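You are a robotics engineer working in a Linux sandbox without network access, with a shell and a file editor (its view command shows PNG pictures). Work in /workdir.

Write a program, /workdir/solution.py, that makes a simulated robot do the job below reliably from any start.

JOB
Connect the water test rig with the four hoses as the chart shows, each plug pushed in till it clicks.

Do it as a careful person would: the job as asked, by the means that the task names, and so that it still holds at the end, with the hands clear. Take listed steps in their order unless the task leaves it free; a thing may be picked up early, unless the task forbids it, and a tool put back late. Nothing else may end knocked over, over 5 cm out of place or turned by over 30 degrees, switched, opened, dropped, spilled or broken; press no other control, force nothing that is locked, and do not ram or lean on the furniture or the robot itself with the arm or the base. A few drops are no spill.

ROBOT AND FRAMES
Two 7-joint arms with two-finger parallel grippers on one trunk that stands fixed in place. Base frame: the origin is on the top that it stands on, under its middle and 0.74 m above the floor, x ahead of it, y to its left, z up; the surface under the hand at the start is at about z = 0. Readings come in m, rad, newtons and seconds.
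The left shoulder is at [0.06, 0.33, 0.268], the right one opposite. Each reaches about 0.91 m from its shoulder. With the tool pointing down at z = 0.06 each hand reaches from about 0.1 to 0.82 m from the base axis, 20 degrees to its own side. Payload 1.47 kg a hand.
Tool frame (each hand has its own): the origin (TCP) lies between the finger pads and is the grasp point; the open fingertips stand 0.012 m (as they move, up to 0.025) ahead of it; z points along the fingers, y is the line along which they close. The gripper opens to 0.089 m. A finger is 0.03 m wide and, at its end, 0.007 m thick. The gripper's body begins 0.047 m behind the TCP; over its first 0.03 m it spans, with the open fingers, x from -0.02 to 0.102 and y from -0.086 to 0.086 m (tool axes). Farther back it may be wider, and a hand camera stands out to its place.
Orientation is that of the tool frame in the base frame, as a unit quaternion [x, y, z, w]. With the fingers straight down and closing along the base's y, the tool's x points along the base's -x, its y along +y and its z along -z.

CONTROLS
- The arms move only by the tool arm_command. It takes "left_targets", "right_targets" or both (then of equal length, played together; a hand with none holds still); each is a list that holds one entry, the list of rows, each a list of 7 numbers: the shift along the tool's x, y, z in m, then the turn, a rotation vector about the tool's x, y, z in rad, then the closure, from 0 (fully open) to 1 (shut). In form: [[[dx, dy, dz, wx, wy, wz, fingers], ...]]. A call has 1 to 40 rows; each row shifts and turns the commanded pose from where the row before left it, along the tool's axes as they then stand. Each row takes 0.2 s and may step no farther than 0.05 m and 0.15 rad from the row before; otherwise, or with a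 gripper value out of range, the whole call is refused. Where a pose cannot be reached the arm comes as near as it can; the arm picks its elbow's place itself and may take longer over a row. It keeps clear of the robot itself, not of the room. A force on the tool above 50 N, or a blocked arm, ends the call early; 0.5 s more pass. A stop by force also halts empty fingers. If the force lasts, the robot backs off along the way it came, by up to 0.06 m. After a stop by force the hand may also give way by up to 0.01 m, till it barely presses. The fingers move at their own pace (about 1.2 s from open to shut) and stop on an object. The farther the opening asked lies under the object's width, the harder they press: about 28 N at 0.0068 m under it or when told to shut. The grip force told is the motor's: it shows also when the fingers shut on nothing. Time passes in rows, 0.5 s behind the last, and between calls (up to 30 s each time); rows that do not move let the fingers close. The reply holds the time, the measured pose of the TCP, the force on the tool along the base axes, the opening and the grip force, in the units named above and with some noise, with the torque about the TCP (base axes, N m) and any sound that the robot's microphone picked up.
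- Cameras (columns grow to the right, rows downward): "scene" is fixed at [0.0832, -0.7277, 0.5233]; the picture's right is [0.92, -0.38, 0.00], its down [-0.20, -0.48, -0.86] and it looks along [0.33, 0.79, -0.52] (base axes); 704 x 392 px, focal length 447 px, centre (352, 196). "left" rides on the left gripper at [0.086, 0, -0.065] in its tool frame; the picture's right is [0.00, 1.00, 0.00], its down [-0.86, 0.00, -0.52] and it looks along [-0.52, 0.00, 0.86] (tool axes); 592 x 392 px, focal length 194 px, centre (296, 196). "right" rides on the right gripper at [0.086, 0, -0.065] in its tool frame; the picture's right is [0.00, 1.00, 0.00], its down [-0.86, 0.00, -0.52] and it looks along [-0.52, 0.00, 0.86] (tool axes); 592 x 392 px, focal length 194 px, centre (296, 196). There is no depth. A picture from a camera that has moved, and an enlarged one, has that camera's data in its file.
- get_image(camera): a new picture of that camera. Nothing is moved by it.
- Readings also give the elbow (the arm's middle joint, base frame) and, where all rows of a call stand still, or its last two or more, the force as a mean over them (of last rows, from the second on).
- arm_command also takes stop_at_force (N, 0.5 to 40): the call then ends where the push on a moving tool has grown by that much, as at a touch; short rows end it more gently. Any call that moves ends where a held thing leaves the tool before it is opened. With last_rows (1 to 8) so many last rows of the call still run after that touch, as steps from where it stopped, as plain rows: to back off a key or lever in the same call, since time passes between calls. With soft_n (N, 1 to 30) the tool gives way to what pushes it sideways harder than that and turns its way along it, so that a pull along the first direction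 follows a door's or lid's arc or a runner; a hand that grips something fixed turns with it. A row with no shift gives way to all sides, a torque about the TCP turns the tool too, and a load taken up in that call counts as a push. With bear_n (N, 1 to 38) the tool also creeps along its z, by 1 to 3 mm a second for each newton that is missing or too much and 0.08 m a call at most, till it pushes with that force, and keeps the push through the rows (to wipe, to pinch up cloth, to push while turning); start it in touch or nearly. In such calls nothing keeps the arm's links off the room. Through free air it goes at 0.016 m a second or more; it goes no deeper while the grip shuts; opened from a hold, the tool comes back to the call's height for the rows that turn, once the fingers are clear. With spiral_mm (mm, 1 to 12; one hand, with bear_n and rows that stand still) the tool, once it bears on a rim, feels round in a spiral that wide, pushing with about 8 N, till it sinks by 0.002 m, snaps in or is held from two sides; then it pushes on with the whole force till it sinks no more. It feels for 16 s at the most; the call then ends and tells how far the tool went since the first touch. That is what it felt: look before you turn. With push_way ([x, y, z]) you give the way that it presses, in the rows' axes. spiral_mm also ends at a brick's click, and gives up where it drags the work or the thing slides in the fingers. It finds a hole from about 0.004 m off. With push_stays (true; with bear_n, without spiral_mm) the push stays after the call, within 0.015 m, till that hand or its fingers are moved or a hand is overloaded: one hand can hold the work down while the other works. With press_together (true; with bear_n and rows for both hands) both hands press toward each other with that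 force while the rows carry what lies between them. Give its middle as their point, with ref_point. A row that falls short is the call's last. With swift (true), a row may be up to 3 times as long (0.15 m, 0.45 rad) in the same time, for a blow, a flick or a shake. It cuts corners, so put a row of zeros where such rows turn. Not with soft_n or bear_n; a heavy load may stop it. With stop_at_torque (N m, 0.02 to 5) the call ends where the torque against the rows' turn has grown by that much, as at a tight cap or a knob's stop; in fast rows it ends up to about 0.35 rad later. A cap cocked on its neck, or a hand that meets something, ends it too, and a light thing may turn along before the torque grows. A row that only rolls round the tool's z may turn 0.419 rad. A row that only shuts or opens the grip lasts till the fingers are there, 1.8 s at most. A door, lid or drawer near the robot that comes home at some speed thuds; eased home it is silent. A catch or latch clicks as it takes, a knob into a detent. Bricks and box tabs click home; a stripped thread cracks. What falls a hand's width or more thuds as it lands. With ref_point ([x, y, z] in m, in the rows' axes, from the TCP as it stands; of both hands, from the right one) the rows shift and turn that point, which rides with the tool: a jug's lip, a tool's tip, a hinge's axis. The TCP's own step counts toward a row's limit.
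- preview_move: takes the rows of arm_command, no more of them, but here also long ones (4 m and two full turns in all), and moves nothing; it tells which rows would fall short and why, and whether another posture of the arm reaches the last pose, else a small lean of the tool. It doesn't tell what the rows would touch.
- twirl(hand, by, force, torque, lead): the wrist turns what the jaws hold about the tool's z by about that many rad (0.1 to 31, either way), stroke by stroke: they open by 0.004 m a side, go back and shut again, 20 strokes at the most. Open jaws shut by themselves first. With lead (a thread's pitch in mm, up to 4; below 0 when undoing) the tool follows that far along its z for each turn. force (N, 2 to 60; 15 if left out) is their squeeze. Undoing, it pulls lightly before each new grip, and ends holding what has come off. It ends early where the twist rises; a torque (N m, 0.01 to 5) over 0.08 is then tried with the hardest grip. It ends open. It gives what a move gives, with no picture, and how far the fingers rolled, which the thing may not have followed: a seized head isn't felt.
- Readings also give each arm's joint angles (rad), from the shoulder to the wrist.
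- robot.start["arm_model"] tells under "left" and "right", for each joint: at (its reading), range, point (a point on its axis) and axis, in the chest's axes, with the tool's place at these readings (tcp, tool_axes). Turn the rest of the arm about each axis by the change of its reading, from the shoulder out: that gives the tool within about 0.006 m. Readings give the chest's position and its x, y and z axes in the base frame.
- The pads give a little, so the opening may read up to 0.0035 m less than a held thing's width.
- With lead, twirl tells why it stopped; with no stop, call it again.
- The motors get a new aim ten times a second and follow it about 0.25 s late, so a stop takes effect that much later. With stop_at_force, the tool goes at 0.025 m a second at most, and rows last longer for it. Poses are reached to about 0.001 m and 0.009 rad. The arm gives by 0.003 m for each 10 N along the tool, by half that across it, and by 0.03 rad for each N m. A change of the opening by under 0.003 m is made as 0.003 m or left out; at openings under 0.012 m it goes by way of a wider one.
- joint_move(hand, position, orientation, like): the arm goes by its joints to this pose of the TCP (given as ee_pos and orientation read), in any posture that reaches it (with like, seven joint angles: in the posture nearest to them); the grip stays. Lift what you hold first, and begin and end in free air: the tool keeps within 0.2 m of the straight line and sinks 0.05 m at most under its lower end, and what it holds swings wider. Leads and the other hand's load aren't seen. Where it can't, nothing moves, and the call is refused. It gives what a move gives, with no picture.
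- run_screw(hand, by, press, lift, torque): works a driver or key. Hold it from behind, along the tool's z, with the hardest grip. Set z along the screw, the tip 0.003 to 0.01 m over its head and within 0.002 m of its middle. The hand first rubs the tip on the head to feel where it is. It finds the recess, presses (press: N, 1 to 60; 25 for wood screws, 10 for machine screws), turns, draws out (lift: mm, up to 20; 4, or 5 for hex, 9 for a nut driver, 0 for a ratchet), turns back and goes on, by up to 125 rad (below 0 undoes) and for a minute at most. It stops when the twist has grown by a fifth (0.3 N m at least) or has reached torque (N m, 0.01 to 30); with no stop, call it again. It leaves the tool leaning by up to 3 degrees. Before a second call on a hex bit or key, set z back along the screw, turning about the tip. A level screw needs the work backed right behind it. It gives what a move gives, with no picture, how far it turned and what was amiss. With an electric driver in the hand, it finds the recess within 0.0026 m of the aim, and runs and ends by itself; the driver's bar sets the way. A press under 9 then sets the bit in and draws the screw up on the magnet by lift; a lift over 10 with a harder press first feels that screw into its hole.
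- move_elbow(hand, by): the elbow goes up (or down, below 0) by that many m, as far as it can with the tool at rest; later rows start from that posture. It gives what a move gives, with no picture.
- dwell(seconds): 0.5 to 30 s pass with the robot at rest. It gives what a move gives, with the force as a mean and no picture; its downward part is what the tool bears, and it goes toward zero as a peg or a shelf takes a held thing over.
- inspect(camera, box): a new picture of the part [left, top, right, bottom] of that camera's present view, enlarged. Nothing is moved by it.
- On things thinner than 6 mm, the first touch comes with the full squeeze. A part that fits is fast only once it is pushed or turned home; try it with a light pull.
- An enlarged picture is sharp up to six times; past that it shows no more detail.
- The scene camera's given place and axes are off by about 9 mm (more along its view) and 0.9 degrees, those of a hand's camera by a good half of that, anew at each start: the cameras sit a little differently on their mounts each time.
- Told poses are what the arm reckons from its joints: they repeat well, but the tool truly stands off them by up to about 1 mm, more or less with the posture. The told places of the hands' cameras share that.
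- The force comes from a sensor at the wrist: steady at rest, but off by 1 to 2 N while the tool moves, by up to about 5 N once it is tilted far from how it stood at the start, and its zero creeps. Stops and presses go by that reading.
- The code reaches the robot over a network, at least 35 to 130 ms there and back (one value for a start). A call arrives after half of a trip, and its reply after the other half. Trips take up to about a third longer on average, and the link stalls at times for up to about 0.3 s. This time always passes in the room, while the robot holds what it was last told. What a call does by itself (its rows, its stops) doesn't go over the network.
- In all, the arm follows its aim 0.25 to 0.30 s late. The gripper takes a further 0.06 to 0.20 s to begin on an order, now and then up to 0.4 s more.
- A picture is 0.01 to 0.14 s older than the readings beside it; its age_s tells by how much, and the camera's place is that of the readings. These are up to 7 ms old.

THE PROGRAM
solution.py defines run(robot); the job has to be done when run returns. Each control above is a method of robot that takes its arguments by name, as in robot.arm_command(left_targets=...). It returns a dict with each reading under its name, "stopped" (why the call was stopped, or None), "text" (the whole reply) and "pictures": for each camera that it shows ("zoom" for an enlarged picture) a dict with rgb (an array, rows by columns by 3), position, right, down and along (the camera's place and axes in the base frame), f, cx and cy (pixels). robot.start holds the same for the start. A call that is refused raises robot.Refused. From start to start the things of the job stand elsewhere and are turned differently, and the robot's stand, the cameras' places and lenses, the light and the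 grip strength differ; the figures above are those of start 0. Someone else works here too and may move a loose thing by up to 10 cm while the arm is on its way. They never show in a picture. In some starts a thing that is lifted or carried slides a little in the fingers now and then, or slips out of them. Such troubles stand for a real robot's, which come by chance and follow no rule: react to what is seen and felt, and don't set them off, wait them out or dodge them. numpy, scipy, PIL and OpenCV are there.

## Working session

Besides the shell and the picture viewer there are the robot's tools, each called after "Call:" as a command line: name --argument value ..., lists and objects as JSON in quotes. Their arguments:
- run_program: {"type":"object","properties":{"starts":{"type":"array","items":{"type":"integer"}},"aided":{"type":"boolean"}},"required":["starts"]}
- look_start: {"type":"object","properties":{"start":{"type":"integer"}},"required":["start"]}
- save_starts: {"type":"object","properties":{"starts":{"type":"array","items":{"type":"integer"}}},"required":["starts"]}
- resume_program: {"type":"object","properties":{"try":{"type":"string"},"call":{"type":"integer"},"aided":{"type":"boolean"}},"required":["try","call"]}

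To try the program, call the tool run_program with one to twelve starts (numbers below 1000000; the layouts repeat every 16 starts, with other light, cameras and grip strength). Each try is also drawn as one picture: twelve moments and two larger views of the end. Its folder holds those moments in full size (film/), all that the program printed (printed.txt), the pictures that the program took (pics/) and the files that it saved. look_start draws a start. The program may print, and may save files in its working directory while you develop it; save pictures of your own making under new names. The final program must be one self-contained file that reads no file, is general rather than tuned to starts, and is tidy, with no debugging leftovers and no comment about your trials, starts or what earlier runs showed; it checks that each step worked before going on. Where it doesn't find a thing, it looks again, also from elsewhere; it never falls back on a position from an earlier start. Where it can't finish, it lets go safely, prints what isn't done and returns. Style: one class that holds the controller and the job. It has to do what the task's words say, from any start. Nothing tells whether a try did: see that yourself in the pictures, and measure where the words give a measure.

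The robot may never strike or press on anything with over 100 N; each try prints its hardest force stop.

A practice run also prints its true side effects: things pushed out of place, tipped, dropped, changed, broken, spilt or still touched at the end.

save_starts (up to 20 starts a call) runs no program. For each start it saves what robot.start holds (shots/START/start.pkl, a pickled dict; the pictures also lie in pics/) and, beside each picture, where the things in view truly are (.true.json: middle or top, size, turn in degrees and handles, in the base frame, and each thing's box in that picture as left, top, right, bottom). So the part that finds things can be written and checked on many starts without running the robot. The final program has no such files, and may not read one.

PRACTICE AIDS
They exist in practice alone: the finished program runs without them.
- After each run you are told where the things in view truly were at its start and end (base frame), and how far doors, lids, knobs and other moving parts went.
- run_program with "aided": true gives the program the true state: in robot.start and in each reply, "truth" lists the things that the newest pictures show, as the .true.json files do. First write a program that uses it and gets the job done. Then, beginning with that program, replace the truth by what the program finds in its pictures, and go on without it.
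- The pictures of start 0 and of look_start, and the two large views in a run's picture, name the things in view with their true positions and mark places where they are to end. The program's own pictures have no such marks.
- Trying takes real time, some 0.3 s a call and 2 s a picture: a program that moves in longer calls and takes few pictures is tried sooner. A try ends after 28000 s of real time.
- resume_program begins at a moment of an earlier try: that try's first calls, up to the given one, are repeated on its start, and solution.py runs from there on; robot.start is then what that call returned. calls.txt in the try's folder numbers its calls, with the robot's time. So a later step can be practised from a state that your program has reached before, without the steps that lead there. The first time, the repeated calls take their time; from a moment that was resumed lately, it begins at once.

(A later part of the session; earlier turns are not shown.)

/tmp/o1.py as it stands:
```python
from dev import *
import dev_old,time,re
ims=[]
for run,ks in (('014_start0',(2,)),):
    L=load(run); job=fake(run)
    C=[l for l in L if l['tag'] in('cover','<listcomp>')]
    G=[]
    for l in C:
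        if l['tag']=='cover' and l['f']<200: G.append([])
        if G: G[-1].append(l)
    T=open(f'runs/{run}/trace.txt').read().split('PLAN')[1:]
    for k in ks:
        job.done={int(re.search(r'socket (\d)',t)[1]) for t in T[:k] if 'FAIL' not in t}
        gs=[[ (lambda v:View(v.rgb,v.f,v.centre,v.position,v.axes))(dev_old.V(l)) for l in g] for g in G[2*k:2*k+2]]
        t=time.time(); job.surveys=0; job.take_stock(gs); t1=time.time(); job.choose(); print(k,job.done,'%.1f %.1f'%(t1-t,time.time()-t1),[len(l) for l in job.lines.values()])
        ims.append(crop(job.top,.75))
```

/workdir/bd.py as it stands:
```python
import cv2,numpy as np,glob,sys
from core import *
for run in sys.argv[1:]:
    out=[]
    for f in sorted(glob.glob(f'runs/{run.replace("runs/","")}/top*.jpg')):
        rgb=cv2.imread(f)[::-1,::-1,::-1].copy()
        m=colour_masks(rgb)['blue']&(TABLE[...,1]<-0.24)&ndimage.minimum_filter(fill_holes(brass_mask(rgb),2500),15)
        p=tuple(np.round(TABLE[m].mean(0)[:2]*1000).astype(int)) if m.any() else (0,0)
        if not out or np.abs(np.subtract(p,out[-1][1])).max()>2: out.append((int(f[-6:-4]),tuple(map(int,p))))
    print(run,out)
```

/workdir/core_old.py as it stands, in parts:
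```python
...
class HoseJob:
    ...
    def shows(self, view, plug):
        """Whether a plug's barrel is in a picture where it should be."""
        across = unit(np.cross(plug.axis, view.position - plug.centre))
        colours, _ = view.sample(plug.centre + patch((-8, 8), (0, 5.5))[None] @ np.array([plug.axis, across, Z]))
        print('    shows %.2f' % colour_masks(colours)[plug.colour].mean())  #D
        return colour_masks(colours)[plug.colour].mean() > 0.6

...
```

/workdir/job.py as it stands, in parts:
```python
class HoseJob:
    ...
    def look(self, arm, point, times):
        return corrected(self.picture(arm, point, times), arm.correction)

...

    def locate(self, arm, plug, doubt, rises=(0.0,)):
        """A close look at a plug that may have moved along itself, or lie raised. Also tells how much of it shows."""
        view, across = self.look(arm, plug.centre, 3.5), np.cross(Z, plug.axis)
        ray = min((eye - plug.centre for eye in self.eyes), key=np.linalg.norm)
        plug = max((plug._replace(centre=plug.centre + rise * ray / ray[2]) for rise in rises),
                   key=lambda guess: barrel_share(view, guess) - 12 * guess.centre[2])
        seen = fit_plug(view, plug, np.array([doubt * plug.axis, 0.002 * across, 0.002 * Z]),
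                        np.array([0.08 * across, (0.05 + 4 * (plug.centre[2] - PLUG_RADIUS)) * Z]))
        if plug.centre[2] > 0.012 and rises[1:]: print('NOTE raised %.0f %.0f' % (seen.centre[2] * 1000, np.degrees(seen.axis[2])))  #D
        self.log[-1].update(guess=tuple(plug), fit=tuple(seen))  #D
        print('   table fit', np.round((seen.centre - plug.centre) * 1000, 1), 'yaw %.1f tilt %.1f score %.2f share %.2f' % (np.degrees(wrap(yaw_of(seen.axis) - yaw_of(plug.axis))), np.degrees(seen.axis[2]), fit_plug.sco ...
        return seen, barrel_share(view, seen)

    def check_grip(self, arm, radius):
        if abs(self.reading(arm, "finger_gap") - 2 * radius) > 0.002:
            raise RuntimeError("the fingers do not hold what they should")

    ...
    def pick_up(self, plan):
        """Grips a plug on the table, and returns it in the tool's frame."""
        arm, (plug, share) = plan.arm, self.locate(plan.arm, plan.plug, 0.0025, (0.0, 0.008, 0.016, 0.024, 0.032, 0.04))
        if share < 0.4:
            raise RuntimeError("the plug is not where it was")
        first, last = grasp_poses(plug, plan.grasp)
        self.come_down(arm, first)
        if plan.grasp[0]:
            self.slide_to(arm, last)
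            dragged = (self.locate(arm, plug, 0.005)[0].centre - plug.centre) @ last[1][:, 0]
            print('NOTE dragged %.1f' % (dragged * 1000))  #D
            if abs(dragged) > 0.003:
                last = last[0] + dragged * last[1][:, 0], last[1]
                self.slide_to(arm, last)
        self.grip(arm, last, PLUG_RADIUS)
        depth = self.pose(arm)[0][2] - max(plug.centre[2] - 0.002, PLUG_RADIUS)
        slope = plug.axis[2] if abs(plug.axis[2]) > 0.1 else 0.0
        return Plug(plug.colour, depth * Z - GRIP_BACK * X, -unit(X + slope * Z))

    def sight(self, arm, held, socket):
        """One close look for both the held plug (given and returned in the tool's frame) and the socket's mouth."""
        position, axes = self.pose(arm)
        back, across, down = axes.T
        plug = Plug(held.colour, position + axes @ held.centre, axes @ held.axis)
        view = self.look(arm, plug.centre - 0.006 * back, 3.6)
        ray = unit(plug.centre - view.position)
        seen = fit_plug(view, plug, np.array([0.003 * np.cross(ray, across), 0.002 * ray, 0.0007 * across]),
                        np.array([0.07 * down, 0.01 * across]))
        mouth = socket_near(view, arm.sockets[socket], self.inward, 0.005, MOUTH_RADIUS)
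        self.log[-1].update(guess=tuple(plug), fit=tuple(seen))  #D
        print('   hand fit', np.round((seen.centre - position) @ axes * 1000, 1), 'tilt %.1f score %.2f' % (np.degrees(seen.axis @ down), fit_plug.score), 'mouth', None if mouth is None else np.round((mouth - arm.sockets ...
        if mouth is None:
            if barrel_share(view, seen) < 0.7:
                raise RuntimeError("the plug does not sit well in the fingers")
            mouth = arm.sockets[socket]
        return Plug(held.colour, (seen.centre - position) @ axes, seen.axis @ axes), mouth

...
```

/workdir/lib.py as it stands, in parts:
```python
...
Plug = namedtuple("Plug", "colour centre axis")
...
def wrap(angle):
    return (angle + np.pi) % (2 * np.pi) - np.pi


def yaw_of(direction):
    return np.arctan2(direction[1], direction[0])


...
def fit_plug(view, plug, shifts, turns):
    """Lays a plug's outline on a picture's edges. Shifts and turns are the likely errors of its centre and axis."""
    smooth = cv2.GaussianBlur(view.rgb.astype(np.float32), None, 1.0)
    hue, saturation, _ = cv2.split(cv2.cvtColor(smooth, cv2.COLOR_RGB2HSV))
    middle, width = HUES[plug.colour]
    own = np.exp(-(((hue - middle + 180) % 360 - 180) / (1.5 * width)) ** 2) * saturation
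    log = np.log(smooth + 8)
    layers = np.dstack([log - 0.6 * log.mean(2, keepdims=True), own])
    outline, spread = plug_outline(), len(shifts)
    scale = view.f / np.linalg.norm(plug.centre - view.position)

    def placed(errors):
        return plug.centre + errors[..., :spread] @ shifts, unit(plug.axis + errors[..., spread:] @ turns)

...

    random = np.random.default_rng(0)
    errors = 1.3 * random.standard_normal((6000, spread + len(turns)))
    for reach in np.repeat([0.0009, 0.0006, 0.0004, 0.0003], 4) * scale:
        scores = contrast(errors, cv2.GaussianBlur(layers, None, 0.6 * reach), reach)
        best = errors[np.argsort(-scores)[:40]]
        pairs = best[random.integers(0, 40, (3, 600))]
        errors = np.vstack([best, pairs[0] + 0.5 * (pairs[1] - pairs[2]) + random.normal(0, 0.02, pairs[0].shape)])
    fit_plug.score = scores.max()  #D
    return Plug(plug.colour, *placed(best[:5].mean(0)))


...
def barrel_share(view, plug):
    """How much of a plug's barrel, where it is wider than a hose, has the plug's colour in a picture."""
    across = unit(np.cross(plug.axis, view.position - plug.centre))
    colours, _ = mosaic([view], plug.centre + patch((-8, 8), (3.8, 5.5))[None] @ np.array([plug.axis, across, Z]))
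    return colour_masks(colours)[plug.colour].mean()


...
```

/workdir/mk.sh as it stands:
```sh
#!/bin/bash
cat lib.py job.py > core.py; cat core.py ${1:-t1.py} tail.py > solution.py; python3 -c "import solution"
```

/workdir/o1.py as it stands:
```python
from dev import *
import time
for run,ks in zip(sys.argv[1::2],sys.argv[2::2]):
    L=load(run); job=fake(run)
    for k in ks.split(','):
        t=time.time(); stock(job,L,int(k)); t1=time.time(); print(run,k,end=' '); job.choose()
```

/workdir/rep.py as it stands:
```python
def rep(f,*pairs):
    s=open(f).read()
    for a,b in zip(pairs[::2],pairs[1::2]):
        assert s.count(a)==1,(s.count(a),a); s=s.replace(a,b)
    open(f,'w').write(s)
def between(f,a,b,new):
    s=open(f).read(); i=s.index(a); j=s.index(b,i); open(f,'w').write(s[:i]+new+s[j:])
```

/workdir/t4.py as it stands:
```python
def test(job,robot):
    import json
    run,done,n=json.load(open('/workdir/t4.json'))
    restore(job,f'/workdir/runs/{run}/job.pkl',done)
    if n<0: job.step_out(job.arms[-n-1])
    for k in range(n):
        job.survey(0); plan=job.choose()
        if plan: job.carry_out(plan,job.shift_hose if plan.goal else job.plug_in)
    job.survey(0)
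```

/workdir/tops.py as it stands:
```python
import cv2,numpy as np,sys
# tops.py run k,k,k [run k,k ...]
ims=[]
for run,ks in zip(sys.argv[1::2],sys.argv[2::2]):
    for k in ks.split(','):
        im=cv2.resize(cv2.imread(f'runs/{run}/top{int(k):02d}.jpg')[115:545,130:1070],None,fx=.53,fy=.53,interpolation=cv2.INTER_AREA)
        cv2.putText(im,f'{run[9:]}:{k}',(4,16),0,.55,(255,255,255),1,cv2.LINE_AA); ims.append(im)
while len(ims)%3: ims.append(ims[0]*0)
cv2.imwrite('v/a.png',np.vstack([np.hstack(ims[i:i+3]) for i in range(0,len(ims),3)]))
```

```bash
cd /workdir && cat > e.py <<'E'
from rep import *
rep('lib.py','''    """Lays a plug's outline on a picture's edges. Shifts and turns are the likely errors of its centre and axis."""
''','''    """Lays a plug's outline on a picture's edges, and tells how well it fits them.

    Shifts and turns are the likely errors of the plug's centre and axis.
    """
''','''    fit_plug.score = scores.max()  #D
    return Plug(plug.colour, *placed(best[:5].mean(0)))''','''    return Plug(plug.colour, *placed(best[:5].mean(0))), scores.max()''')
between('job.py','    def locate(','    def check_grip','''    def locate(self, arm, plug, doubt, rise=0.0):
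        """A close look at a plug that may have moved along itself, or hang raised. Also tells how well it shows."""
        ray, across = min((eye - plug.centre for eye in self.eyes), key=np.linalg.norm), np.cross(Z, plug.axis)
        plug = plug._replace(centre=plug.centre + rise * ray / ray[2])
        shifts = np.array([doubt * plug.axis, 0.002 * across, (0.004 if rise else 0.002) * ray / ray[2]])
        seen, score = fit_plug(self.look(arm, plug.centre, 3.5), plug, shifts, np.array([0.08 * across, (0.05 + 5 * rise) * Z]))  #D
        if rise: print('NOTE raised %.0f %.0f %.2f' % (seen.centre[2] * 1000, np.degrees(seen.axis[2]), score))  #D
        self.log[-1].update(guess=tuple(plug), fit=tuple(seen))  #D
        print('   table fit', np.round((seen.centre - plug.centre) * 1000, 1), 'yaw %.1f tilt %.1f score %.2f' % (np.degrees(wrap(yaw_of(seen.axis) - yaw_of(plug.axis))), np.degrees(seen.axis[2]), score))  #D
        return seen, score  #D
        return fit_plug(self.look(arm, plug.centre, 3.5), plug, shifts, np.array([0.08 * across, (0.05 + 5 * rise) * Z]))

''')
rep('job.py','''        arm, (plug, share) = plan.arm, self.locate(plan.arm, plan.plug, 0.0025, (0.0, 0.008, 0.016, 0.024, 0.032, 0.04))
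        if share < 0.4:
''','''        arm, (plug, score) = plan.arm, self.locate(plan.arm, plan.plug, 0.0025)
        if score < 0.6:
            raised = [self.locate(arm, plan.plug, 0.0025, rise) for rise in (0.012, 0.024, 0.036)]
            plug, score = max([(plug, score + 0.03)] + raised, key=lambda fit: fit[1])
        if score < 0.5:
''','''        seen = fit_plug(view, plug, np.array([0.003 * np.cross(ray, across), 0.002 * ray, 0.0007 * across]),
                        np.array([0.07 * down, 0.01 * across]))''','''        seen, score = fit_plug(view, plug, np.array([0.003 * np.cross(ray, across), 0.002 * ray, 0.0007 * across]),
                               np.array([0.07 * down, 0.01 * across]))''','fit_plug.score), \'mouth\'','score), \'mouth\'',
'''        if mouth is None:
            if barrel_share(view, seen) < 0.7:
                raise RuntimeError("the plug does not sit well in the fingers")
            mouth = arm.sockets[socket]
''','''        if mouth is None:
            if score < 0.5 or barrel_share(view, seen) < 0.7:
                raise RuntimeError("the plug does not sit well in the fingers")
            mouth = arm.sockets[socket]
''')
E
python3 e.py && ./mk.sh t4.py && grep -h "hand fit" runs/02[5-9]*/trace.txt | grep -E "score 0.(3|5)|None"
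```

```text
   hand fit [-0.5  0.3 24. ] tilt -7.4 score 0.58 mouth [0.4 0.1] 
   hand fit [-1.3  0.3 24.6] tilt -8.3 score 0.57 mouth [ 0.3 -0.1] 
   hand fit [-0.4  0.3 24. ] tilt -6.6 score 0.58 mouth [0.3 0.1] 
   hand fit [-10.5  -0.3  19.8] tilt -1.3 score 0.59 mouth [-0.  -0.2] 
   hand fit [-14.7  -0.6  14.5] tilt 9.4 score 0.36 mouth None 
   hand fit [-14.   -0.4  14.5] tilt 3.6 score 0.36 mouth None 
   hand fit [-10.2   0.4  23.7] tilt 5.4 score 0.50 mouth [-0.2 -0.1] 
   hand fit [-8.1 -0.2 17.9] tilt 13.5 score 0.56 mouth [-0.1 -0. ] 
   hand fit [-11.8  -0.6  19.2] tilt -4.0 score 0.56 mouth [-0.  -0.4] 
```

Call:
resume_program --try "028_start44" --call 293

```text
start 44: the program ran to its end; ended at 514 s after 92 calls; force stops 0; side effects: none; picture: runs/031_start44/film.png
truly, at the start (base frame, m): blue hose middle [0.34, -0.097, 0.006]; blue hose plug middle [0.283, 0.117, 0.008], turned -163.0 degrees; blue hose plug middle [0.345, -0.32, 0.007], turned 175.0 degrees; green hose middle [0.209, -0.111, 0.004]; green hose plug middle [0.161, 0.108, 0.008], turned -166.0 degrees; green hose plug middle [0.257, -0.331, 0.008], turned -169.0 degrees; yellow hose middle [0.327, 0.008, 0.007]; yellow hose plug middle [0.351, 0.231, 0.007], turned 174.0 degrees; yellow hose plug middle [0.306, -0.216, 0.007], turned 179.0 degrees; red hose middle [0.278, -0.075, 0.004]; red hose plug middle [0.249, 0.147, 0.008], turned 1.0 degrees; red hose plug middle [0.306, -0.298, 0.008], turned 12.0 degrees; hose chart middle [0.598, -0.035, 0.133], turned -89.0 degrees; display module middle [0.307, -0.447, 0.015], turned -90.0 degrees; blue button middle [0.243, -0.42, 0.019], turned -90.0 degrees; panel key rack middle [0.271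, -0.465, 0.004], turned -90.0 degrees
truly, at the end (base frame, m): blue hose middle [0.262, 0.099, 0.02]; blue hose plug middle [0.365, 0.222, 0.037], turned -121.0 degrees; blue hose plug middle [0.365, -0.022, 0.038], turned -97.0 degrees; green hose middle [0.208, -0.116, 0.004]; green hose plug middle [0.161, 0.103, 0.008], turned -169.0 degrees; green hose plug middle [0.258, -0.335, 0.008], turned -173.0 degrees; yellow hose middle [0.273, -0.093, 0.02]; yellow hose plug middle [0.365, 0.052, 0.038], turned 95.0 degrees; yellow hose plug middle [0.365, -0.237, 0.038], turned -99.0 degrees; red hose middle [0.252, -0.233, 0.02]; red hose plug middle [0.365, -0.158, 0.038], turned 88.0 degrees; red hose plug middle [0.365, -0.308, 0.038], turned 179.0 degrees; hose chart middle [0.598, -0.035, 0.133], turned -89.0 degrees; blue button middle [0.243, -0.42, 0.019], turned -90.0 degrees; display module middle [0.307, -0.447, 0.015], turned -90.0 degrees; red button middle [0.243, -0.465, 0.019], turned -90.0 degrees
```

```bash
cd /workdir && grep -E "PLAN|table fit|NOTE|hose:|down|hand fit|heard|pushed" runs/031_start44/trace.txt | cut -c1-200| head -40; python3 tr.py runs/028_start45; python3 o1.py 028_start45 0,1,2; python3 tops.py 028_start45 0,2
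```

```text
PLAN blue [305 88 98] socket 0   L cost 8.6 call 8
   table fit [-0.3 -5.7 -4.2] yaw 0.1 tilt -0.2 score 0.40
NOTE raised 38 -3 0.71
   table fit [-2.5  7.  18. ] yaw 0.4 tilt -2.7 score 0.71
NOTE raised 38 -3 0.77
   table fit [-1.7  3.5  6.8] yaw 0.7 tilt -3.3 score 0.77
NOTE raised 39 -4 0.78
   table fit [-0.7 -0.3 -4.2] yaw 0.5 tilt -3.7 score 0.78
   down [-0.3  0.6 -0.5]
   hand fit [-10.9   0.8  16. ] tilt 5.0 score 0.67 mouth [-0.8  0.1] 
    36 429.1 l move 2 [] err [ 1.6  0.4 -0.6] [0.353, 0.2219, 0.0517] F [-11.2, -0.3, -1.4] gap 0.0149 J [ 0.73 -0.2  -0.42  2.87 -0.31  0.39 -2.54] Ey 0.3529 ['heard: snap']
   pushed [12.3  0.4 -1.2] True
PLAN blue [256 -131 -72] socket 3  lean-0.30 R cost 3.1 call 52
   table fit [0.3 1.  4. ] yaw -1.0 tilt -6.8 score 0.88
   down [-0.  -0.4  0. ]
   hand fit [-11.1  -0.   22.8] tilt 2.6 score 0.72 mouth [-0.1 -0.1] 
    78 493.2 r move 2 [] err [ 1.8 -0.1 -0.4] [0.3525, -0.0225, 0.0599] F [-10.9, 0.7, -1.5] gap 0.0144 J [ 0.84  0.13 -0.02  2.44 -0.09  0.53 -2.24] Ey -0.2632 ['heard: snap']
   pushed [12.7 -0.3  0.7] True
== 028_start45
0yS6 1yS2 2bS0 3bS3 4 green [120 195 100] S1 Lf c18.2 @257 FAIL the hand fell short
 5gS1 6gS4 7rS5 8 red [240 -302 -51] [171 -231 -68] S7 Rf c8.7 @404
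 9 red [219 -274 -55] [173 -209 -55] S7 Rf c10.2 @426
 10 red [150 -219 -127] [189 -115 -144] S7 Rf c5.3 @448
 11 red [150 -194 -92] [158 -63 -109] S7 Rf c15.9 @470
 12 red [83 -189 -109] [93 -82 -126] S7 Rf c6.3 @492 FAIL the hand fell short
 13 red [93 -161 -125] [119 -66 -142] S7 Rf c7.2 @509
 14 red [0 -168 -136] S7 comb20 lean-0.07 Rf c0.8 @531 FAIL the hand fell short
 15 red [0 -168 -137] S7 comb50 Rf c1.5 @548 dragged 0.7 down3,3,-0 FAIL the hand fell short
 16 red [-2 -172 -137] S7 comb35 lean-0.07 Rf c2.2 @575 dragged 0.8 down27,23,6 FAIL the fingers did not get down
 17 red [-2 -172 -139] S7 comb50 lean-0.07 Rf c2.9 @598 dragged 0.1 down27,25,-0 FAIL the fingers did not get down
 18 red [-3 -170 -137] S7 comb20 lean-0.07 Rf c4.2 @621 FAIL the hand fell short
 19 red [-3 -170 -137] S7 comb50 Rf c5.0 @638 dragged 0.8 down4,4,0 h-17,19 f7.2 p13. 0.7/0 0.2/1 0.3/-1 0.0/0 0.1/-0 0.6/-0 0.1/0 0.1/-3 ALL
    plug red 1.00 [286. 350.] 95
   plug red 1.00 [350. -94.] -81
   plug yellow 1.00 [ 337. -257.] -87
   plug yellow 1.00 [356. 189.] 81
   plug green 1.00 [120. 195.] 101
   plug green 1.00 [ 204. -244.] -80
   plug blue 1.00 [268. 186.] 90
   plug blue 0.99 [ 281. -262.] -89
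028_start45 0    cost red 5 40.0 [array([0. , 0.4, 3.6, 0.7, 4. , 1. , 1.5])]
   cost red 7 6.1 [array([inf, inf, inf, inf, inf, inf, inf])]
   cost yellow 2 5.4 [array([inf, inf, inf, inf, inf, inf, inf])]
   cost yellow 6 8.7 [array([1.1, 1.5, 1.5, 1.8, 1.8, 2.1, 2.1])]
   cost green 1 18.6 [array([0. , 0.4, 4.8, 0.7, 5.4, 1. , 2.1])]
   cost green 4 26.7 [array([0. , 0.4, 2.7, 0.7, 3.3, 1. , 1.4])]
   cost blue 0 14.5 [array([0. , 0.4, 4.2, 0.7, 4.3, 1. , 1.7])]
   cost blue 3 30.8 [array([0. , 0.4, 3.4, 0.7, 3.7, 1. , 1.6])]
PLAN yellow [337 -257 -87] socket 6  lean0.22 R cost 9.8 call 0
   plug red 1.00 [286. 349.] 95
   plug red 1.00 [350. -95.] -82
   plug yellow 1.00 [344. 154.] 56
   plug green 1.00 [120. 195.] 100
   plug green 1.00 [ 204. -245.] -80
   plug blue 1.00 [268. 186.] 90
   plug blue 1.00 [ 281. -262.] -89
028_start45 1    cost red 5 39.9 [array([0. , 0.4, 3.7, 0.7, 3.7, 1. , 1.5])]
   cost red 7 7.1 [array([inf, inf, inf, inf, inf, inf, inf])]
   cost yellow 2 0.0 [array([1.5, 8.1, inf, 8.4, inf, 6.8, inf])]
   cost green 1 18.7 [array([0. , 0.4, 5.1, 0.7, 5.4, 1. , 1.6])]
   cost green 4 26.5 [array([0. , 0.4, 3.2, 0.7, 3.3, 1. , 1.6])]
   cost blue 0 14.4 [array([0. , 0.4, 4.7, 0.7, 4.6, 1. , 1.7])]
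   cost blue 3 30.8 [array([0. , 0.4, 2.9, 0.7, 3.2, 1.1, 1.4])]
PLAN yellow [344 154 56] socket 2  lean-0.22 L cost 1.5 call 0
   plug red 1.00 [286. 349.] 95
   plug red 1.00 [350. -94.] -82
   plug green 1.00 [120. 195.] 100
   plug green 1.00 [ 204. -245.] -80
   plug blue 1.00 [268. 185.] 90
   plug blue 1.00 [ 281. -262.] -89
028_start45 2    cost red 5 40.0 [array([0. , 0.4, 3.8, 0.7, 4.1, 1. , 2. ])]
   cost red 7 10.1 [array([inf, inf, inf, inf, inf, inf, inf])]
   cost green 1 18.3 [array([0. , 0.4, 5. , 0.7, 5.3, 1. , 1.7])]
   cost green 4 26.2 [array([0. , 0.4, 2.7, 0.7, 2.9, 1. , 1.2])]
   cost blue 0 14.1 [array([0. , 0.4, 4.2, 0.7, 4.5, 1. , 2.4])]
   cost blue 3 30.5 [array([0. , 0.4, 2.4, 0.7, 2.8, 1. , 1.5])]
PLAN blue [268 185 90] socket 0   L cost 14.1 call 0
```

View /workdir/v/a.png

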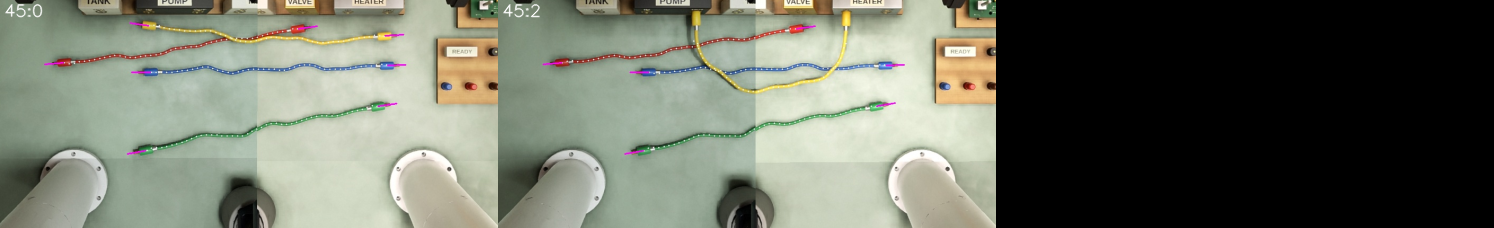

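```bash
cd /workdir && ./mk.sh && cp job.py job_v4.py && cp lib.py lib_v4.py
```

```text
(no output)
```

Call:
run_program --starts '[58,61,60,57,55,52,56]'

```text
start 58: the program ran to its end; ended at 1508 s after 885 calls; force stops 0; side effects: none; picture: runs/032_start58/film.png
truly, at the start (base frame, m): blue hose middle [0.239, 0.027, 0.004]; blue hose plug middle [0.24, 0.251, 0.008], turned -178.0 degrees; blue hose plug middle [0.237, -0.198, 0.008], turned 4.0 degrees; green hose middle [0.128, 0.033, 0.004]; green hose plug middle [0.158, 0.255, 0.008], turned 174.0 degrees; yellow hose middle [0.286, 0.004, 0.004]; yellow hose plug middle [0.283, 0.228, 0.008], turned -177.0 degrees; yellow hose plug middle [0.289, -0.221, 0.008], turned 5.0 degrees; red hose middle [0.205, 0.082, 0.004]; red hose plug middle [0.208, 0.306, 0.008], turned -30.0 degrees; red hose plug middle [0.203, -0.143, 0.008], turned 4.0 degrees; hose chart middle [0.547, 0.075, 0.133], turned -89.0 degrees; display module middle [0.257, -0.397, 0.015], turned -90.0 degrees; blue button middle [0.193, -0.37, 0.019], turned -90.0 degrees; red button middle [0.193, -0.415, 0.019], turned -90.0 degrees; panel key rack middle [0.221, -0.415, 0.004], turned -90.0 degrees
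truly, at the end (base frame, m): blue hose middle [0.211, 0.15, 0.023]; blue hose plug middle [0.315, 0.272, 0.038], turned 96.0 degrees; blue hose plug middle [0.315, 0.028, 0.038], turned -94.0 degrees; green hose middle [0.208, 0.079, 0.02]; green hose plug middle [0.315, 0.188, 0.038], turned -111.0 degrees; green hose plug middle [0.315, -0.032, 0.038], turned -91.0 degrees; yellow hose middle [0.226, -0.049, 0.022]; yellow hose plug middle [0.315, 0.102, 0.038], turned -106.0 degrees; yellow hose plug middle [0.315, -0.188, 0.038], turned 94.0 degrees; red hose middle [0.205, -0.204, 0.024]; red hose plug middle [0.315, -0.108, 0.038], turned 91.0 degrees; red hose plug middle [0.315, -0.258, 0.038], turned -97.0 degrees; hose chart middle [0.547, 0.075, 0.133], turned -89.0 degrees; blue button middle [0.193, -0.37, 0.019], turned -90.0 degrees; display module middle [0.257, -0.397, 0.015], turned -90.0 degrees; red button middle [0.193, -0.415, 0.019], turned -90.0 degrees

start 61: the program ran to its end; ended at 976 s after 630 calls; force stops 0; side effects: none; picture: runs/032_start61/film.png
truly, at the start (base frame, m): blue hose middle [0.275, -0.038, 0.004]; blue hose plug middle [0.268, 0.186, 0.008], turned -176.0 degrees; blue hose plug middle [0.281, -0.263, 0.008], turned 6.0 degrees; green hose middle [0.162, -0.025, 0.004]; green hose plug middle [0.204, -0.246, 0.008], turned -171.0 degrees; yellow hose middle [0.336, -0.034, 0.006]; yellow hose plug middle [0.357, 0.189, 0.007], turned -7.0 degrees; yellow hose plug middle [0.337, -0.258, 0.007], turned 4.0 degrees; red hose middle [0.315, 0.126, 0.004]; red hose plug middle [0.287, 0.349, 0.008], turned -165.0 degrees; red hose plug middle [0.35, -0.096, 0.008], turned 13.0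 degrees; hose chart middle [0.601, 0.03, 0.133], turned -87.0 degrees; blue button middle [0.243, -0.37, 0.019], turned -90.0 degrees; display module middle [0.307, -0.397, 0.015], turned -90.0 degrees; red button middle [0.243, -0.415, 0.019], turned -90.0 degrees; panel key rack middle [0.271, -0.415, 0.004], turned -90.0 degrees
truly, at the end (base frame, m): blue hose middle [0.263, 0.149, 0.018]; blue hose plug middle [0.365, 0.272, 0.038], turned -95.0 degrees; blue hose plug middle [0.365, 0.028, 0.038], turned 168.0 degrees; green hose middle [0.258, 0.078, 0.02]; green hose plug middle [0.365, 0.188, 0.037], turned 97.0 degrees; green hose plug middle [0.365, -0.032, 0.038], turned -94.0 degrees; yellow hose middle [0.297, -0.067, 0.026]; yellow hose plug middle [0.365, 0.101, 0.038], turned -87.0 degrees; yellow hose plug middle [0.365, -0.188, 0.038], turned 93.0 degrees; red hose middle [0.26, -0.189, 0.022]; red hose plug middle [0.365, -0.107, 0.038], turned -96.0 degrees; red hose plug middle [0.365, -0.258, 0.038], turned 96.0 degrees; blue button middle [0.243, -0.37, 0.019], turned -90.0 degrees; display module middle [0.307, -0.397, 0.015], turned -90.0 degrees; hose chart middle [0.601, 0.03, 0.133], turned -87.0 degrees; red button middle [0.243, -0.415, 0.019], turned -90.0 degrees

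start 60: the program ran to its end; ended at 1048 s after 666 calls; force stops 0; side effects: none; picture: runs/032_start60/film.png
truly, at the start (base frame, m): blue hose middle [0.34, -0.097, 0.006]; blue hose plug middle [0.283, 0.117, 0.008], turned -163.0 degrees; blue hose plug middle [0.345, -0.32, 0.007], turned 175.0 degrees; green hose middle [0.209, -0.111, 0.004]; green hose plug middle [0.161, 0.108, 0.008], turned -166.0 degrees; green hose plug middle [0.257, -0.331, 0.008], turned -169.0 degrees; yellow hose middle [0.327, 0.008, 0.007]; yellow hose plug middle [0.351, 0.231, 0.007], turned 174.0 degrees; yellow hose plug middle [0.306, -0.216, 0.007], turned 179.0 degrees; red hose middle [0.278, -0.075, 0.004]; red hose plug middle [0.249, 0.147, 0.008], turned 1.0 degrees; red hose plug middle [0.306, -0.298, 0.008], turned 12.0 degrees; hose chart middle [0.598, -0.035, 0.133], turned -89.0 degrees; blue button middle [0.243, -0.42, 0.019], turned -90.0 degrees; display module middle [0.307, -0.447, 0.015], turned -90.0 degrees
truly, at the end (base frame, m): blue hose middle [0.262, 0.1, 0.023]; blue hose plug middle [0.365, 0.222, 0.038], turned 90.0 degrees; blue hose plug middle [0.365, -0.022, 0.038], turned -88.0 degrees; green hose middle [0.258, 0.029, 0.021]; green hose plug middle [0.365, 0.138, 0.038], turned 117.0 degrees; green hose plug middle [0.365, -0.082, 0.038], turned -96.0 degrees; yellow hose middle [0.272, -0.093, 0.02]; yellow hose plug middle [0.365, 0.052, 0.038], turned 93.0 degrees; yellow hose plug middle [0.365, -0.238, 0.038], turned -92.0 degrees; red hose middle [0.252, -0.232, 0.02]; red hose plug middle [0.365, -0.158, 0.038], turned 93.0 degrees; red hose plug middle [0.365, -0.308, 0.038], turned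 179.0 degrees; hose chart middle [0.598, -0.035, 0.133], turned -89.0 degrees; blue button middle [0.243, -0.42, 0.019], turned -90.0 degrees

start 57: the program ran to its end; ended at 1323 s after 863 calls; force stops 0; side effects: none; picture: runs/032_start57/film.png
truly, at the start (base frame, m): blue hose middle [0.308, -0.046, 0.004]; blue hose plug middle [0.273, 0.176, 0.008], turned -169.0 degrees; blue hose plug middle [0.344, -0.268, 0.008], turned 14.0 degrees; green hose middle [0.19, 0.055, 0.006]; green hose plug middle [0.176, 0.277, 0.007], turned 178.0 degrees; green hose plug middle [0.253, -0.158, 0.007], turned -149.0 degrees; yellow hose middle [0.328, 0.072, 0.004]; yellow hose plug middle [0.308, 0.295, 0.008], turned -173.0 degrees; yellow hose plug middle [0.347, -0.152, 0.008], turned 10.0 degrees; red hose middle [0.216, 0.033, 0.004]; red hose plug middle [0.255, 0.253, 0.008], turned -4.0 degrees; red hose plug middle [0.159, -0.184, 0.008], turned -5.0 degrees; hose chart middle [0.603, -0.06, 0.133], turned -86.0 degrees; blue button middle [0.243, -0.37, 0.019], turned -90.0 degrees; display module middle [0.307, -0.397, 0.015], turned -90.0 degrees; red button middle [0.243, -0.415, 0.019], turned -90.0 degrees
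truly, at the end (base frame, m): blue hose middle [0.263, 0.151, 0.029]; blue hose plug middle [0.365, 0.272, 0.038], turned -93.0 degrees; blue hose plug middle [0.365, 0.028, 0.038], turned 98.0 degrees; green hose middle [0.272, 0.071, 0.024]; green hose plug middle [0.365, 0.188, 0.038], turned 90.0 degrees; green hose plug middle [0.365, -0.032, 0.037], turned -88.0 degrees; yellow hose middle [0.274, -0.047, 0.023]; yellow hose plug middle [0.365, 0.102, 0.038], turned 85.0 degrees; yellow hose plug middle [0.365, -0.188, 0.038], turned 84.0 degrees; red hose middle [0.251, -0.183, 0.021]; red hose plug middle [0.365, -0.108, 0.038], turned 91.0 degrees; red hose plug middle [0.365, -0.258, 0.038], turned -105.0 degrees; hose chart middle [0.603, -0.06, 0.133], turned -86.0 degrees; blue button middle [0.243, -0.37, 0.019], turned -90.0 degrees; display module middle [0.307, -0.397, 0.015], turned -90.0 degrees; red button middle [0.243, -0.415, 0.019], turned -90.0 degrees

start 55: the program ran to its end; ended at 1054 s after 703 calls; force stops 0; side effects: none; picture: runs/032_start55/film.png
truly, at the start (base frame, m): blue hose middle [0.282, 0.02, 0.004]; blue hose plug middle [0.277, 0.244, 0.008], turned -176.0 degrees; blue hose plug middle [0.288, -0.205, 0.008], turned 6.0 degrees; green hose middle [0.199, -0.037, 0.004]; green hose plug middle [0.176, 0.186, 0.008], turned -173.0 degrees; green hose plug middle [0.221, -0.261, 0.008], turned -176.0 degrees; yellow hose middle [0.324, 0.067, 0.006]; yellow hose plug middle [0.34, 0.29, 0.008], turned -5.0 degrees; yellow hose plug middle [0.302, -0.157, 0.008], turned -30.0 degrees; red hose middle [0.327, -0.037, 0.006]; red hose plug middle [0.358, 0.182, 0.008], turned 91.0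 degrees; red hose plug middle [0.341, -0.259, 0.008], turned 170.0 degrees; hose chart middle [0.607, 0.087, 0.133], turned -97.0 degrees
truly, at the end (base frame, m): blue hose middle [0.262, 0.15, 0.019]; blue hose plug middle [0.365, 0.272, 0.038], turned 174.0 degrees; blue hose plug middle [0.365, 0.028, 0.038], turned -93.0 degrees; green hose middle [0.258, 0.078, 0.021]; green hose plug middle [0.365, 0.188, 0.038], turned 112.0 degrees; green hose plug middle [0.365, -0.032, 0.038], turned -92.0 degrees; yellow hose middle [0.274, -0.044, 0.019]; yellow hose plug middle [0.365, 0.102, 0.038], turned -143.0 degrees; yellow hose plug middle [0.365, -0.188, 0.038], turned 91.0 degrees; red hose middle [0.252, -0.181, 0.02]; red hose plug middle [0.365, -0.108, 0.038], turned -94.0 degrees; red hose plug middle [0.365, -0.258, 0.038], turned 91.0 degrees; blue button middle [0.243, -0.37, 0.019], turned -90.0 degrees; hose chart middle [0.607, 0.087, 0.133], turned -97.0 degrees; display module middle [0.307, -0.397, 0.015], turned -90.0 degrees; red button middle [0.243, -0.415, 0.019], turned -90.0 degrees

start 52: the program ran to its end; ended at 1122 s after 692 calls; force stops 0; side effects: none; picture: runs/032_start52/film.png
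truly, at the start (base frame, m): blue hose middle [0.294, -0.054, 0.005]; blue hose plug middle [0.295, 0.169, 0.008], turned 10.0 degrees; blue hose plug middle [0.323, -0.276, 0.008], turned 5.0 degrees; green hose middle [0.209, -0.037, 0.004]; green hose plug middle [0.212, 0.187, 0.008], turned -178.0 degrees; green hose plug middle [0.189, -0.261, 0.008], turned 158.0 degrees; yellow hose middle [0.322, -0.087, 0.004]; yellow hose plug middle [0.356, 0.135, 0.008], turned 178.0 degrees; yellow hose plug middle [0.277, -0.307, 0.008], turned 79.0 degrees; red hose middle [0.24, -0.016, 0.006]; red hose plug middle [0.27, 0.206, 0.007], turned -2.0 degrees; red hose plug middle [0.18, -0.232, 0.008], turned -36.0 degrees; blue button middle [0.243, -0.37, 0.019], turned -90.0 degrees; display module middle [0.307, -0.397, 0.015], turned -90.0 degrees; hose chart middle [0.599, 0.098, 0.133], turned -87.0 degrees; red button middle [0.243, -0.415, 0.019], turned -90.0 degrees
truly, at the end (base frame, m): blue hose middle [0.269, 0.14, 0.023]; blue hose plug middle [0.365, 0.272, 0.038], turned -93.0 degrees; blue hose plug middle [0.365, 0.028, 0.038], turned 116.0 degrees; green hose middle [0.258, 0.079, 0.022]; green hose plug middle [0.365, 0.188, 0.038], turned 119.0 degrees; green hose plug middle [0.365, -0.032, 0.037], turned -98.0 degrees; yellow hose middle [0.273, -0.045, 0.021]; yellow hose plug middle [0.365, 0.102, 0.038], turned -107.0 degrees; yellow hose plug middle [0.365, -0.188, 0.038], turned 138.0 degrees; red hose middle [0.252, -0.181, 0.02]; red hose plug middle [0.365, -0.108, 0.038], turned 90.0 degrees; red hose plug middle [0.365, -0.258, 0.038], turned -93.0 degrees; hose chart middle [0.599, 0.098, 0.133], turned -87.0 degrees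; blue button middle [0.243, -0.37, 0.019], turned -90.0 degrees; display module middle [0.307, -0.397, 0.015], turned -90.0 degrees; red button middle [0.243, -0.415, 0.019], turned -90.0 degrees

start 56: the program ran to its end; ended at 1151 s after 732 calls; force stops 0; side effects: none; picture: runs/032_start56/film.png
truly, at the start (base frame, m): blue hose middle [0.215, 0.009, 0.004]; blue hose plug middle [0.221, 0.233, 0.008], turned -176.0 degrees; blue hose plug middle [0.21, -0.216, 0.008], turned 4.0 degrees; green hose middle [0.157, -0.012, 0.005]; green hose plug middle [0.266, 0.18, 0.013], turned 152.0 degrees; green hose plug middle [0.097, -0.226, 0.007], turned 172.0 degrees; yellow hose middle [0.273, 0.165, 0.004]; yellow hose plug middle [0.261, 0.389, 0.008], turned -175.0 degrees; yellow hose plug middle [0.285, -0.06, 0.008], turned 13.0 degrees; red hose middle [0.156, 0.171, 0.004]; red hose plug middle [0.208, 0.389, 0.008], turned -25.0 degrees; red hose plug middle [0.103, -0.047, 0.008], turned -9.0 degrees; hose chart middle [0.539, 0.081, 0.133], turned -90.0 degrees
truly, at the end (base frame, m): blue hose middle [0.213, 0.25, 0.02]; blue hose plug middle [0.315, 0.372, 0.038], turned 100.0 degrees; blue hose plug middle [0.315, 0.128, 0.038], turned -92.0 degrees; green hose middle [0.208, 0.174, 0.029]; green hose plug middle [0.315, 0.288, 0.038], turned 90.0 degrees; green hose plug middle [0.315, 0.068, 0.038], turned -89.0 degrees; yellow hose middle [0.223, 0.056, 0.02]; yellow hose plug middle [0.315, 0.202, 0.038], turned 105.0 degrees; yellow hose plug middle [0.315, -0.088, 0.038], turned 100.0 degrees; red hose middle [0.243, -0.025, 0.043]; red hose plug middle [0.315, -0.008, 0.038], turned 91.0 degrees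; red hose plug middle [0.315, -0.158, 0.038], turned -90.0 degrees; display module middle [0.257, -0.297, 0.015], turned -90.0 degrees; blue button middle [0.193, -0.27, 0.019], turned -90.0 degrees; hose chart middle [0.539, 0.081, 0.133], turned -90.0 degrees; red button middle [0.193, -0.315, 0.019], turned -90.0 degrees
```

```bash
cd /workdir; python3 tr.py runs/032*; python3 bd.py runs/032*
```

```text
== 032_start52
0yS6 1 yellow [320 55 56] [275 -12 56] S2 L c5.9 @132
 2 yellow [346 77 45] S2 lean-0.22 L c1.1 @152 h-10,22 f0.3 spiral [6.7 0.1 0.8] p11.7
 3 red [177 -231 -102] S7 lean-0.22 Rf c13.5 @188 down2,0,5 FAIL the fingers do not hold what they should
 4 red [176 -230 -100] S7 lean-0.30 R c14.4 @210 down2,-0,4 FAIL the fingers do not hold what they should
 5bS0 6bS3 7 red [171 -230 -101] S7 comb20 lean-0.22 Rf c14.8 @311 dragged 0.3 h-11,22 f5.3 p11.5
 8 red [232 112 82] S5 comb50 lean-0.07 L c4.5 @357 dragged -2.2 down0,-1,6 FAIL the fingers do not hold what they should thud
 9 red [246 101 76] S5 comb50 Rf c4.1 @379 dragged 2.6 h-11,19 f7.3 p13.3
 10gS1 11 green [160 -149 -94] S4 R c0.0 @466 h-11,19 f6.9 p12.5 0.2/-1 0.2/-1 0.3/-0 0.4/-2 0.0/-2 0.0/0 0.3/-1 0.4/-2 ALL
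 == 032_start55
0yS6 1yS2 2bS0 3bS3 4gS1 5gS4 6 red [314 -296 -55] [274 -238 -55] S7 R c16.5 @342
 7rS7 8 red [232 -103 95] [191 -137 112] S5 L c10.0 @406
 9 red [204 -48 59] [128 -170 76] S5 L c5.1 @426
 10 red [87 -51 124] [159 10 107] S5 L c4.5 @446
 11 red [144 78 101] S5 L c0.5 @466 h-9,18 f6.1 p11.9 0.1/-1 0.4/-1 0.4/-1 0.2/-0 0.1/-2 0.1/-1 0.3/-2 0.3/-3 ALL
 == 032_start56
0yS6 1yS2 2rS7 3 red [118 180 90] S5 Rf c0.0 @217 down0,0,45 FAIL the fingers did not get down
 4rS5 5bS0 6 blue [186 184 -92] [215 173 -84] S3 Lf c5.9 @324
 7 blue [202 167 -82] [172 181 -90] S3 Lf c6.5 @346
 8 blue [176 144 -94] [143 161 -102] S3 R c4.9 @368
 9 blue [164 22 -80] S3 comb20 R c1.2 @388 dragged 0.8 down-0,-0,6 h-12,25 f9.4 p15.3
 10gS1 11 green [100 52 -100] [137 28 -91] S4 R c4.2 @480
 12 green [128 -62 -91] S4 comb35 R c1.1 @500 dragged 1.2 h-11,19 f1.1 spiral [ 6.4 -0.8 -2.1] p13.3 caught [-1.8 -1.9 -1.3] 0.4/-0 0.2/-2 0.4/-3 0.3/-2 0.6/-2 0.1/-0 0.0/1 0.7/-0 ALL
 == 032_start57
0 yellow [347 -152 -84] S6 lean0.22 R c7.4 @92 down-0,-0,3 FAIL stopped in row 14 (right hand): the held thing left the tool; the com
 1rS7 2rS5 3 blue [273 176 98] S0 lean-0.30 L c12.6 @203 FAIL stopped in row 13 (left hand): the arm was blocked (forearm on someth
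 4 yellow [338 -226 -77] S6 lean0.22 R c10.6 @227 down-0,1,5 h-11,26 f2.9 spiral [12.9  2.5  8.1] rock 0.06 rock -0.12 rock 0.18 rock -0.24 p19.2 NOCLICK FAIL the fingers do not hold what they should
 5 yellow [360 -186 -2] S6 R c8.6 @294 raised 36 9 0.63 raised 37 8 0.69 raised 36 8 0.70 FAIL stopped in row 1 (right hand): the force on the tool changed by as mu
 6 yellow [339 -238 -65] S6 lean0.30 Rf c11.9 @320 down-1,-1,4 FAIL the fingers do not hold what they should
 7 yellow [338 -238 -65] S6 comb20 lean0.22 R c12.3 @342 dragged 2.0 FAIL stopped in row 3 (right hand): the force on the tool changed by as mu
 8 green [212 118 95] S1 comb35 L c11.6 @367 dragged 0.2 h-12,20 f7.2 p13.3
 9 green [198 -102 -93] [156 -80 -102] S4 R c3.0 @410
 10gS4 11 yellow [244 194 95] S2 comb-20 L c13.2 @471 raised 10 1 0.59 raised 26 1 0.51 raised 30 -4 0.49 dragged 4.4 h-14,19 f6.8 p13.4
 12yS6 13 blue [230 106 95] S0 comb20 L c10.3 @564 dragged -1.2 h-13,19 f6.8 p12.4
 14 blue [240 97 -93] [192 130 -110] S3 R c5.6 @605 caught [ 4.7  0.2 -2.1]
 15 blue [212 -76 -84] S3 comb50 R c1.3 @628 dragged -0.6 h-13,20 f8.1 p14. 0.5/4 0.7/3 0.3/3 0.1/1 0.2/-0 0.3/-0 0.3/2 1.0/0 ALL
 == 032_start58
0yS6 1 yellow [269 167 64] S2 L c0.8 @139 down-0,-0,5 h-9,23 nomouth FAIL the plug does not sit well in the fingers
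 2 yellow [266 166 66] S2 comb-20 R c1.5 @164 dragged 10.2 h-12,20 f9.5 p15.4
 3 blue [222 212 87] S0 Lf c14.7 @212 down-0,-0,5 h-12,23 nomouth FAIL the plug does not sit well in the fingers
 4 blue [223 212 85] S0 comb20 Lf c16.3 @239 dragged 0.2 down1,-0,5 h-12,24 nomouth FAIL the plug does not sit well in the fingers
 5 red [206 132 -92] [205 82 -92] S7 R c12.2 @268
 6 red [200 -192 -92] S7 lean0.07 Rf c10.6 @288 down-0,-0,11 FAIL the fingers do not hold what they should
 7 red [201 -190 -91] S7 Rf c10.8 @310 down0,0,12 FAIL the fingers did not get down
 8rS7 9 red [199 109 80] S5 lean0.30 L c4.0 @371 h-18,20 f4.7 rock 0.06 rock -0.12 rock 0.18 rock -0.24 p22.5
 10 green [152 186 90] [152 86 90] S1 Rf c14.2 @430
 11gS1 12 green [80 -82 80] [123 -108 89] S4 L c3.3 @492
 13gS4 14 blue [271 -118 66] [234 -143 73] S0 L c19.1 @556 down-2,-0,1 FAIL the fingers do not hold what they should
 15 blue [256 -134 69] [232 -123 75] S0 Rf c18.8 @575
 16 blue [249 -85 -110] [204 -207 -110] S0 Rf c13.8 @597 caught [ 4.2  2.9 -2.5]
 17bS0 18 blue [127 -72 -90] S3 R c0.0 @663 h-12,20 f7.5 p13.1 -0.1/0 0.4/-3 0.8/-0 0.2/2 0.3/1 1.0/1 1.1/2 0.3/-0 ALL
 == 032_start60
0yS6 1yS2 2rS7 3rS5 4bS0 5 blue [254 -139 -73] S3 R c3.2 @308 FAIL the fingers do not hold what they should
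 6bS3 7gS1 8 green [198 -143 -88] [121 -93 -105] S4 R c3.2 @413
 9 green [103 -159 -104] S4 comb35 Lf c1.1 @433 dragged 0.1 down2,7,0 h-18,19 f7.2 p12.9 0.2/3 0.4/3 0.4/0 0.3/2 0.4/-1 0.1/0 0.4/-1 0.2/-0 ALL
 == 032_start61
0yS6 1 yellow [345 153 55] S2 lean-0.22 L c1.5 @134 h-8,21 f-1.5 spiral [ 4.7 -0.3  1.7] p10.
 2 red [315 126 -77] [294 224 -77] S7 Lf c14.2 @171
 3rS7 4 red [288 102 71] S5 comb-50 L c1.7 @235 dragged 15.6 h-7,18 f6.2 p12.3
 5bS0 6bS3 7gS1 8 green [166 -153 -94] S4 R c0.0 @407 h-11,19 f6.8 p12.7 0.1/3 0.3/2 1.0/-0 0.1/3 0.4/0 0.2/2 0.0/0 0.1/-0 ALL
 runs/032_start52 [(0, (243, -373))]
runs/032_start55 [(0, (242, -374))]
runs/032_start56 [(0, (191, -271))]
runs/032_start57 [(0, (242, -373))]
runs/032_start58 [(0, (190, -374)), (17, (0, 0)), (18, (191, -373))]
runs/032_start60 [(0, (242, -425))]
runs/032_start61 [(0, (241, -374))]
```

```bash
cd /workdir && cat ex.py; python3 ex.py 032_start57 0 0 100 | cut -c1-420 | tail -22; python3 ex.py 032_start57 3 0 100 | cut -c1-420
```

```text
import sys,re
run,k=sys.argv[1],int(sys.argv[2])+1; a,b=(int(v) for v in sys.argv[3:5]) if len(sys.argv)>3 else (0,40)
part=open(f'runs/{run}/trace.txt').read().split('PLAN')[k].split('\n')
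out=[]
for l in part:
    if l.startswith(('    pic','   plug','   cost','    shows')): continue
    if len(sys.argv)<6: l=re.sub(r"J \[.*?\] Ey [-0-9.]+","",l)
    l=re.sub(r"\(\w+ hand\): the force on the tool changed.*?got","",l); l=l.replace("; the commanded pose is now the measured one","").replace("tool went since the first touch","").replace(', ',' ').replace('0.0','.0').replace(' 0.',' .').replace('[0.','[.').replace('-0.','-.'); l=re.sub(r' +',' ',l)
    out.append(l.strip()[:290])
print('\n'.join(out[a:b]))
yellow [347 -152 -84] socket 6 lean0.22 R cost 7.4 call 92
93 65.2 l swing [.2999 .3802 .3596] F [.4 .1 .2] gap .0887
94 67.0 r move 1 [] err [-.1 . -.1] [.3256 -.1907 .3601] F [.0 -.2 .0] gap .0209
95 69.0 r swing [.1904 -.1108 .1201] F [.1 .2 -.2] gap .0209
96 71.4 r move 9 [] err [-.1 -. .6] [.3275 -.1446 .0906] F [-.1 .1 -.2] gap .0209
table fit [-.3 1.5 2.4] yaw -.5 tilt -2.4 score .85
98 72.7 r move 2 [] err [-.6 -. -.3] [.3306 -.1426 .0726] F [.0 -.1 -.1] gap .0209
99 76.0 r move 12 [6] err [-.4 -.2 3.5] [.3406 -.1418 .0324] F [-.8 -1.3 3.1] gap .0209 ["stopped in row 12 "]
100 77.1 r move 2 [6] err [-.2 -.1 3.4] [.3408 -.1417 .0323] F [-1.1 -1.9 4.2] gap .0209 ["stopped in row 2 "]
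down [-.2 -.1 3.4]
101 78.5 r move 1 [] err [.1 .1 .3] [.3409 -.1416 .0326] F [.3 .2 .6] gap .014
102 83.5 r move 18 [7] err [ 1.2 12.3 -.1] [.323 -.1759 .0899] F [.0 .2 -.2] gap .0 ['stopped in row 14 (right hand): the held thing left the tool']
yellow hose: stopped in row 14 (right hand): the held thing left the tool; looking again
103 84.9 r move 1 [] err [-.2 .1 -.1] [.3228 -.1758 .0898] F [-.2 .1 -.2] gap .0248
104 92.9 r move 10 [5] err [. .3 .3] [.19 -.1097 .1203] F [-.1 .0 -.4] gap .0248
105 94.8 l swing [.3257 .1898 .3598] F [.0 -.1 .2] gap .0887
109 97.0 r swing [.3262 -.1901 .3598] F [.0 -.1 .0] gap .0248
110 98.8 r move 1 [] err [-.3 -.8 .1] [.3259 -.1909 .3599] F [-.1 -.1 -.1] gap .0887

blue [273 176 98] socket 0 lean-.30 L cost 12.6 call 203
204 262.8 r swing [.2996 -.3802 .3595] F [.1 -.1 -.3] gap .0884
205 264.6 l move 1 [] err [ .1 .6 -.1] [.3257 .19 .3597] F [.0 -.1 .5] gap .0209
206 266.6 l swing [.1897 .1099 .1198] F [-.1 .1 .4] gap .0209
207 267.9 l swing [.1903 .1098 .1205] F [.1 .3 .4] gap .0209
208 271.9 l move 10 [] err [ .2 .4 -.6] [.2494 .1627 .0894] F [-.4 -.1 -.2] gap .0209
table fit [ .6 -.2 1.4] yaw -.4 tilt -1.5 score .81
210 273.2 l move 2 [] err [-.3 -.1 -.6] [.2543 .1629 .0732] F [-.2 .3 .1] gap .0209
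211 276.2 l move 12 [6] err [-.5 -.1 .6] [.2676 .1648 .0304] F [-.2 .0 .1] gap .0209
212 277.0 l move 1 [6] err [ .4 -.4 -.7] [.2685 .1645 .0291] F [-.2 .1 .2] gap .0209
down [ .4 -.4 -.7]
213 278.1 l move 1 [] err [.1 .1 .1] [.2686 .1646 .0292] F [-.2 .2 .3] gap .0144
214 286.1 l move 24 [7] err [ -42.3 -100.3 .9] [.2789 .1709 .0909] F [-.1 .1 -.2] gap .0144 ['the left forearm leant on something up to 78 N' 'hardest press of base trunk or arm so far: 78 N' 'stopped in row 13 (left hand): the arm was blocked (forearm on something outside)']
215 288.2 l move 7 [15] err [-.4 .1 -.2] [.2495 .162 .0898] F [.0 .2 -.2] gap .0144 ['hardest press of base trunk or arm so far: 78 N']
216 291.8 l move 13 [5] err [ .6 -.4 2.1] [.268 .1641 .0333] F [-.3 -.5 1.4] gap .0144 ['hardest press of base trunk or arm so far: 78 N' "stopped in row 13 "]
blue hose: stopped in row 13 (left hand): the arm was blocked (forearm on something outside); looking again
217 293.0 l move 1 [] err [-.5 -.2 -.5] [.2675 .1639 .0328] F [.5 -.7 1.9] gap .0256 ['hardest press of base trunk or arm so far: 78 N']
218 300.6 l move 14 [5] err [ .4 .3 -.4] [.1904 .1103 .1196] F [-.2 .7 .2] gap .0256 ['hardest press of base trunk or arm so far: 78 N']
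219 303.1 l swing [.3257 .1898 .3602] F [.1 .1 .6] gap .0256 ['hardest press of base trunk or arm so far: 78 N']
220 304.9 l move 1 [] err [ . -.1 -.1] [.3257 .1897 .3601] F [.0 -.1 .6] gap .0884 ['hardest press of base trunk or arm so far: 78 N']
224 307.1 r swing [.325 -.19 .3601] F [.1 -.1 .0] gap .0884 ['hardest press of base trunk or arm so far: 78 N']
```

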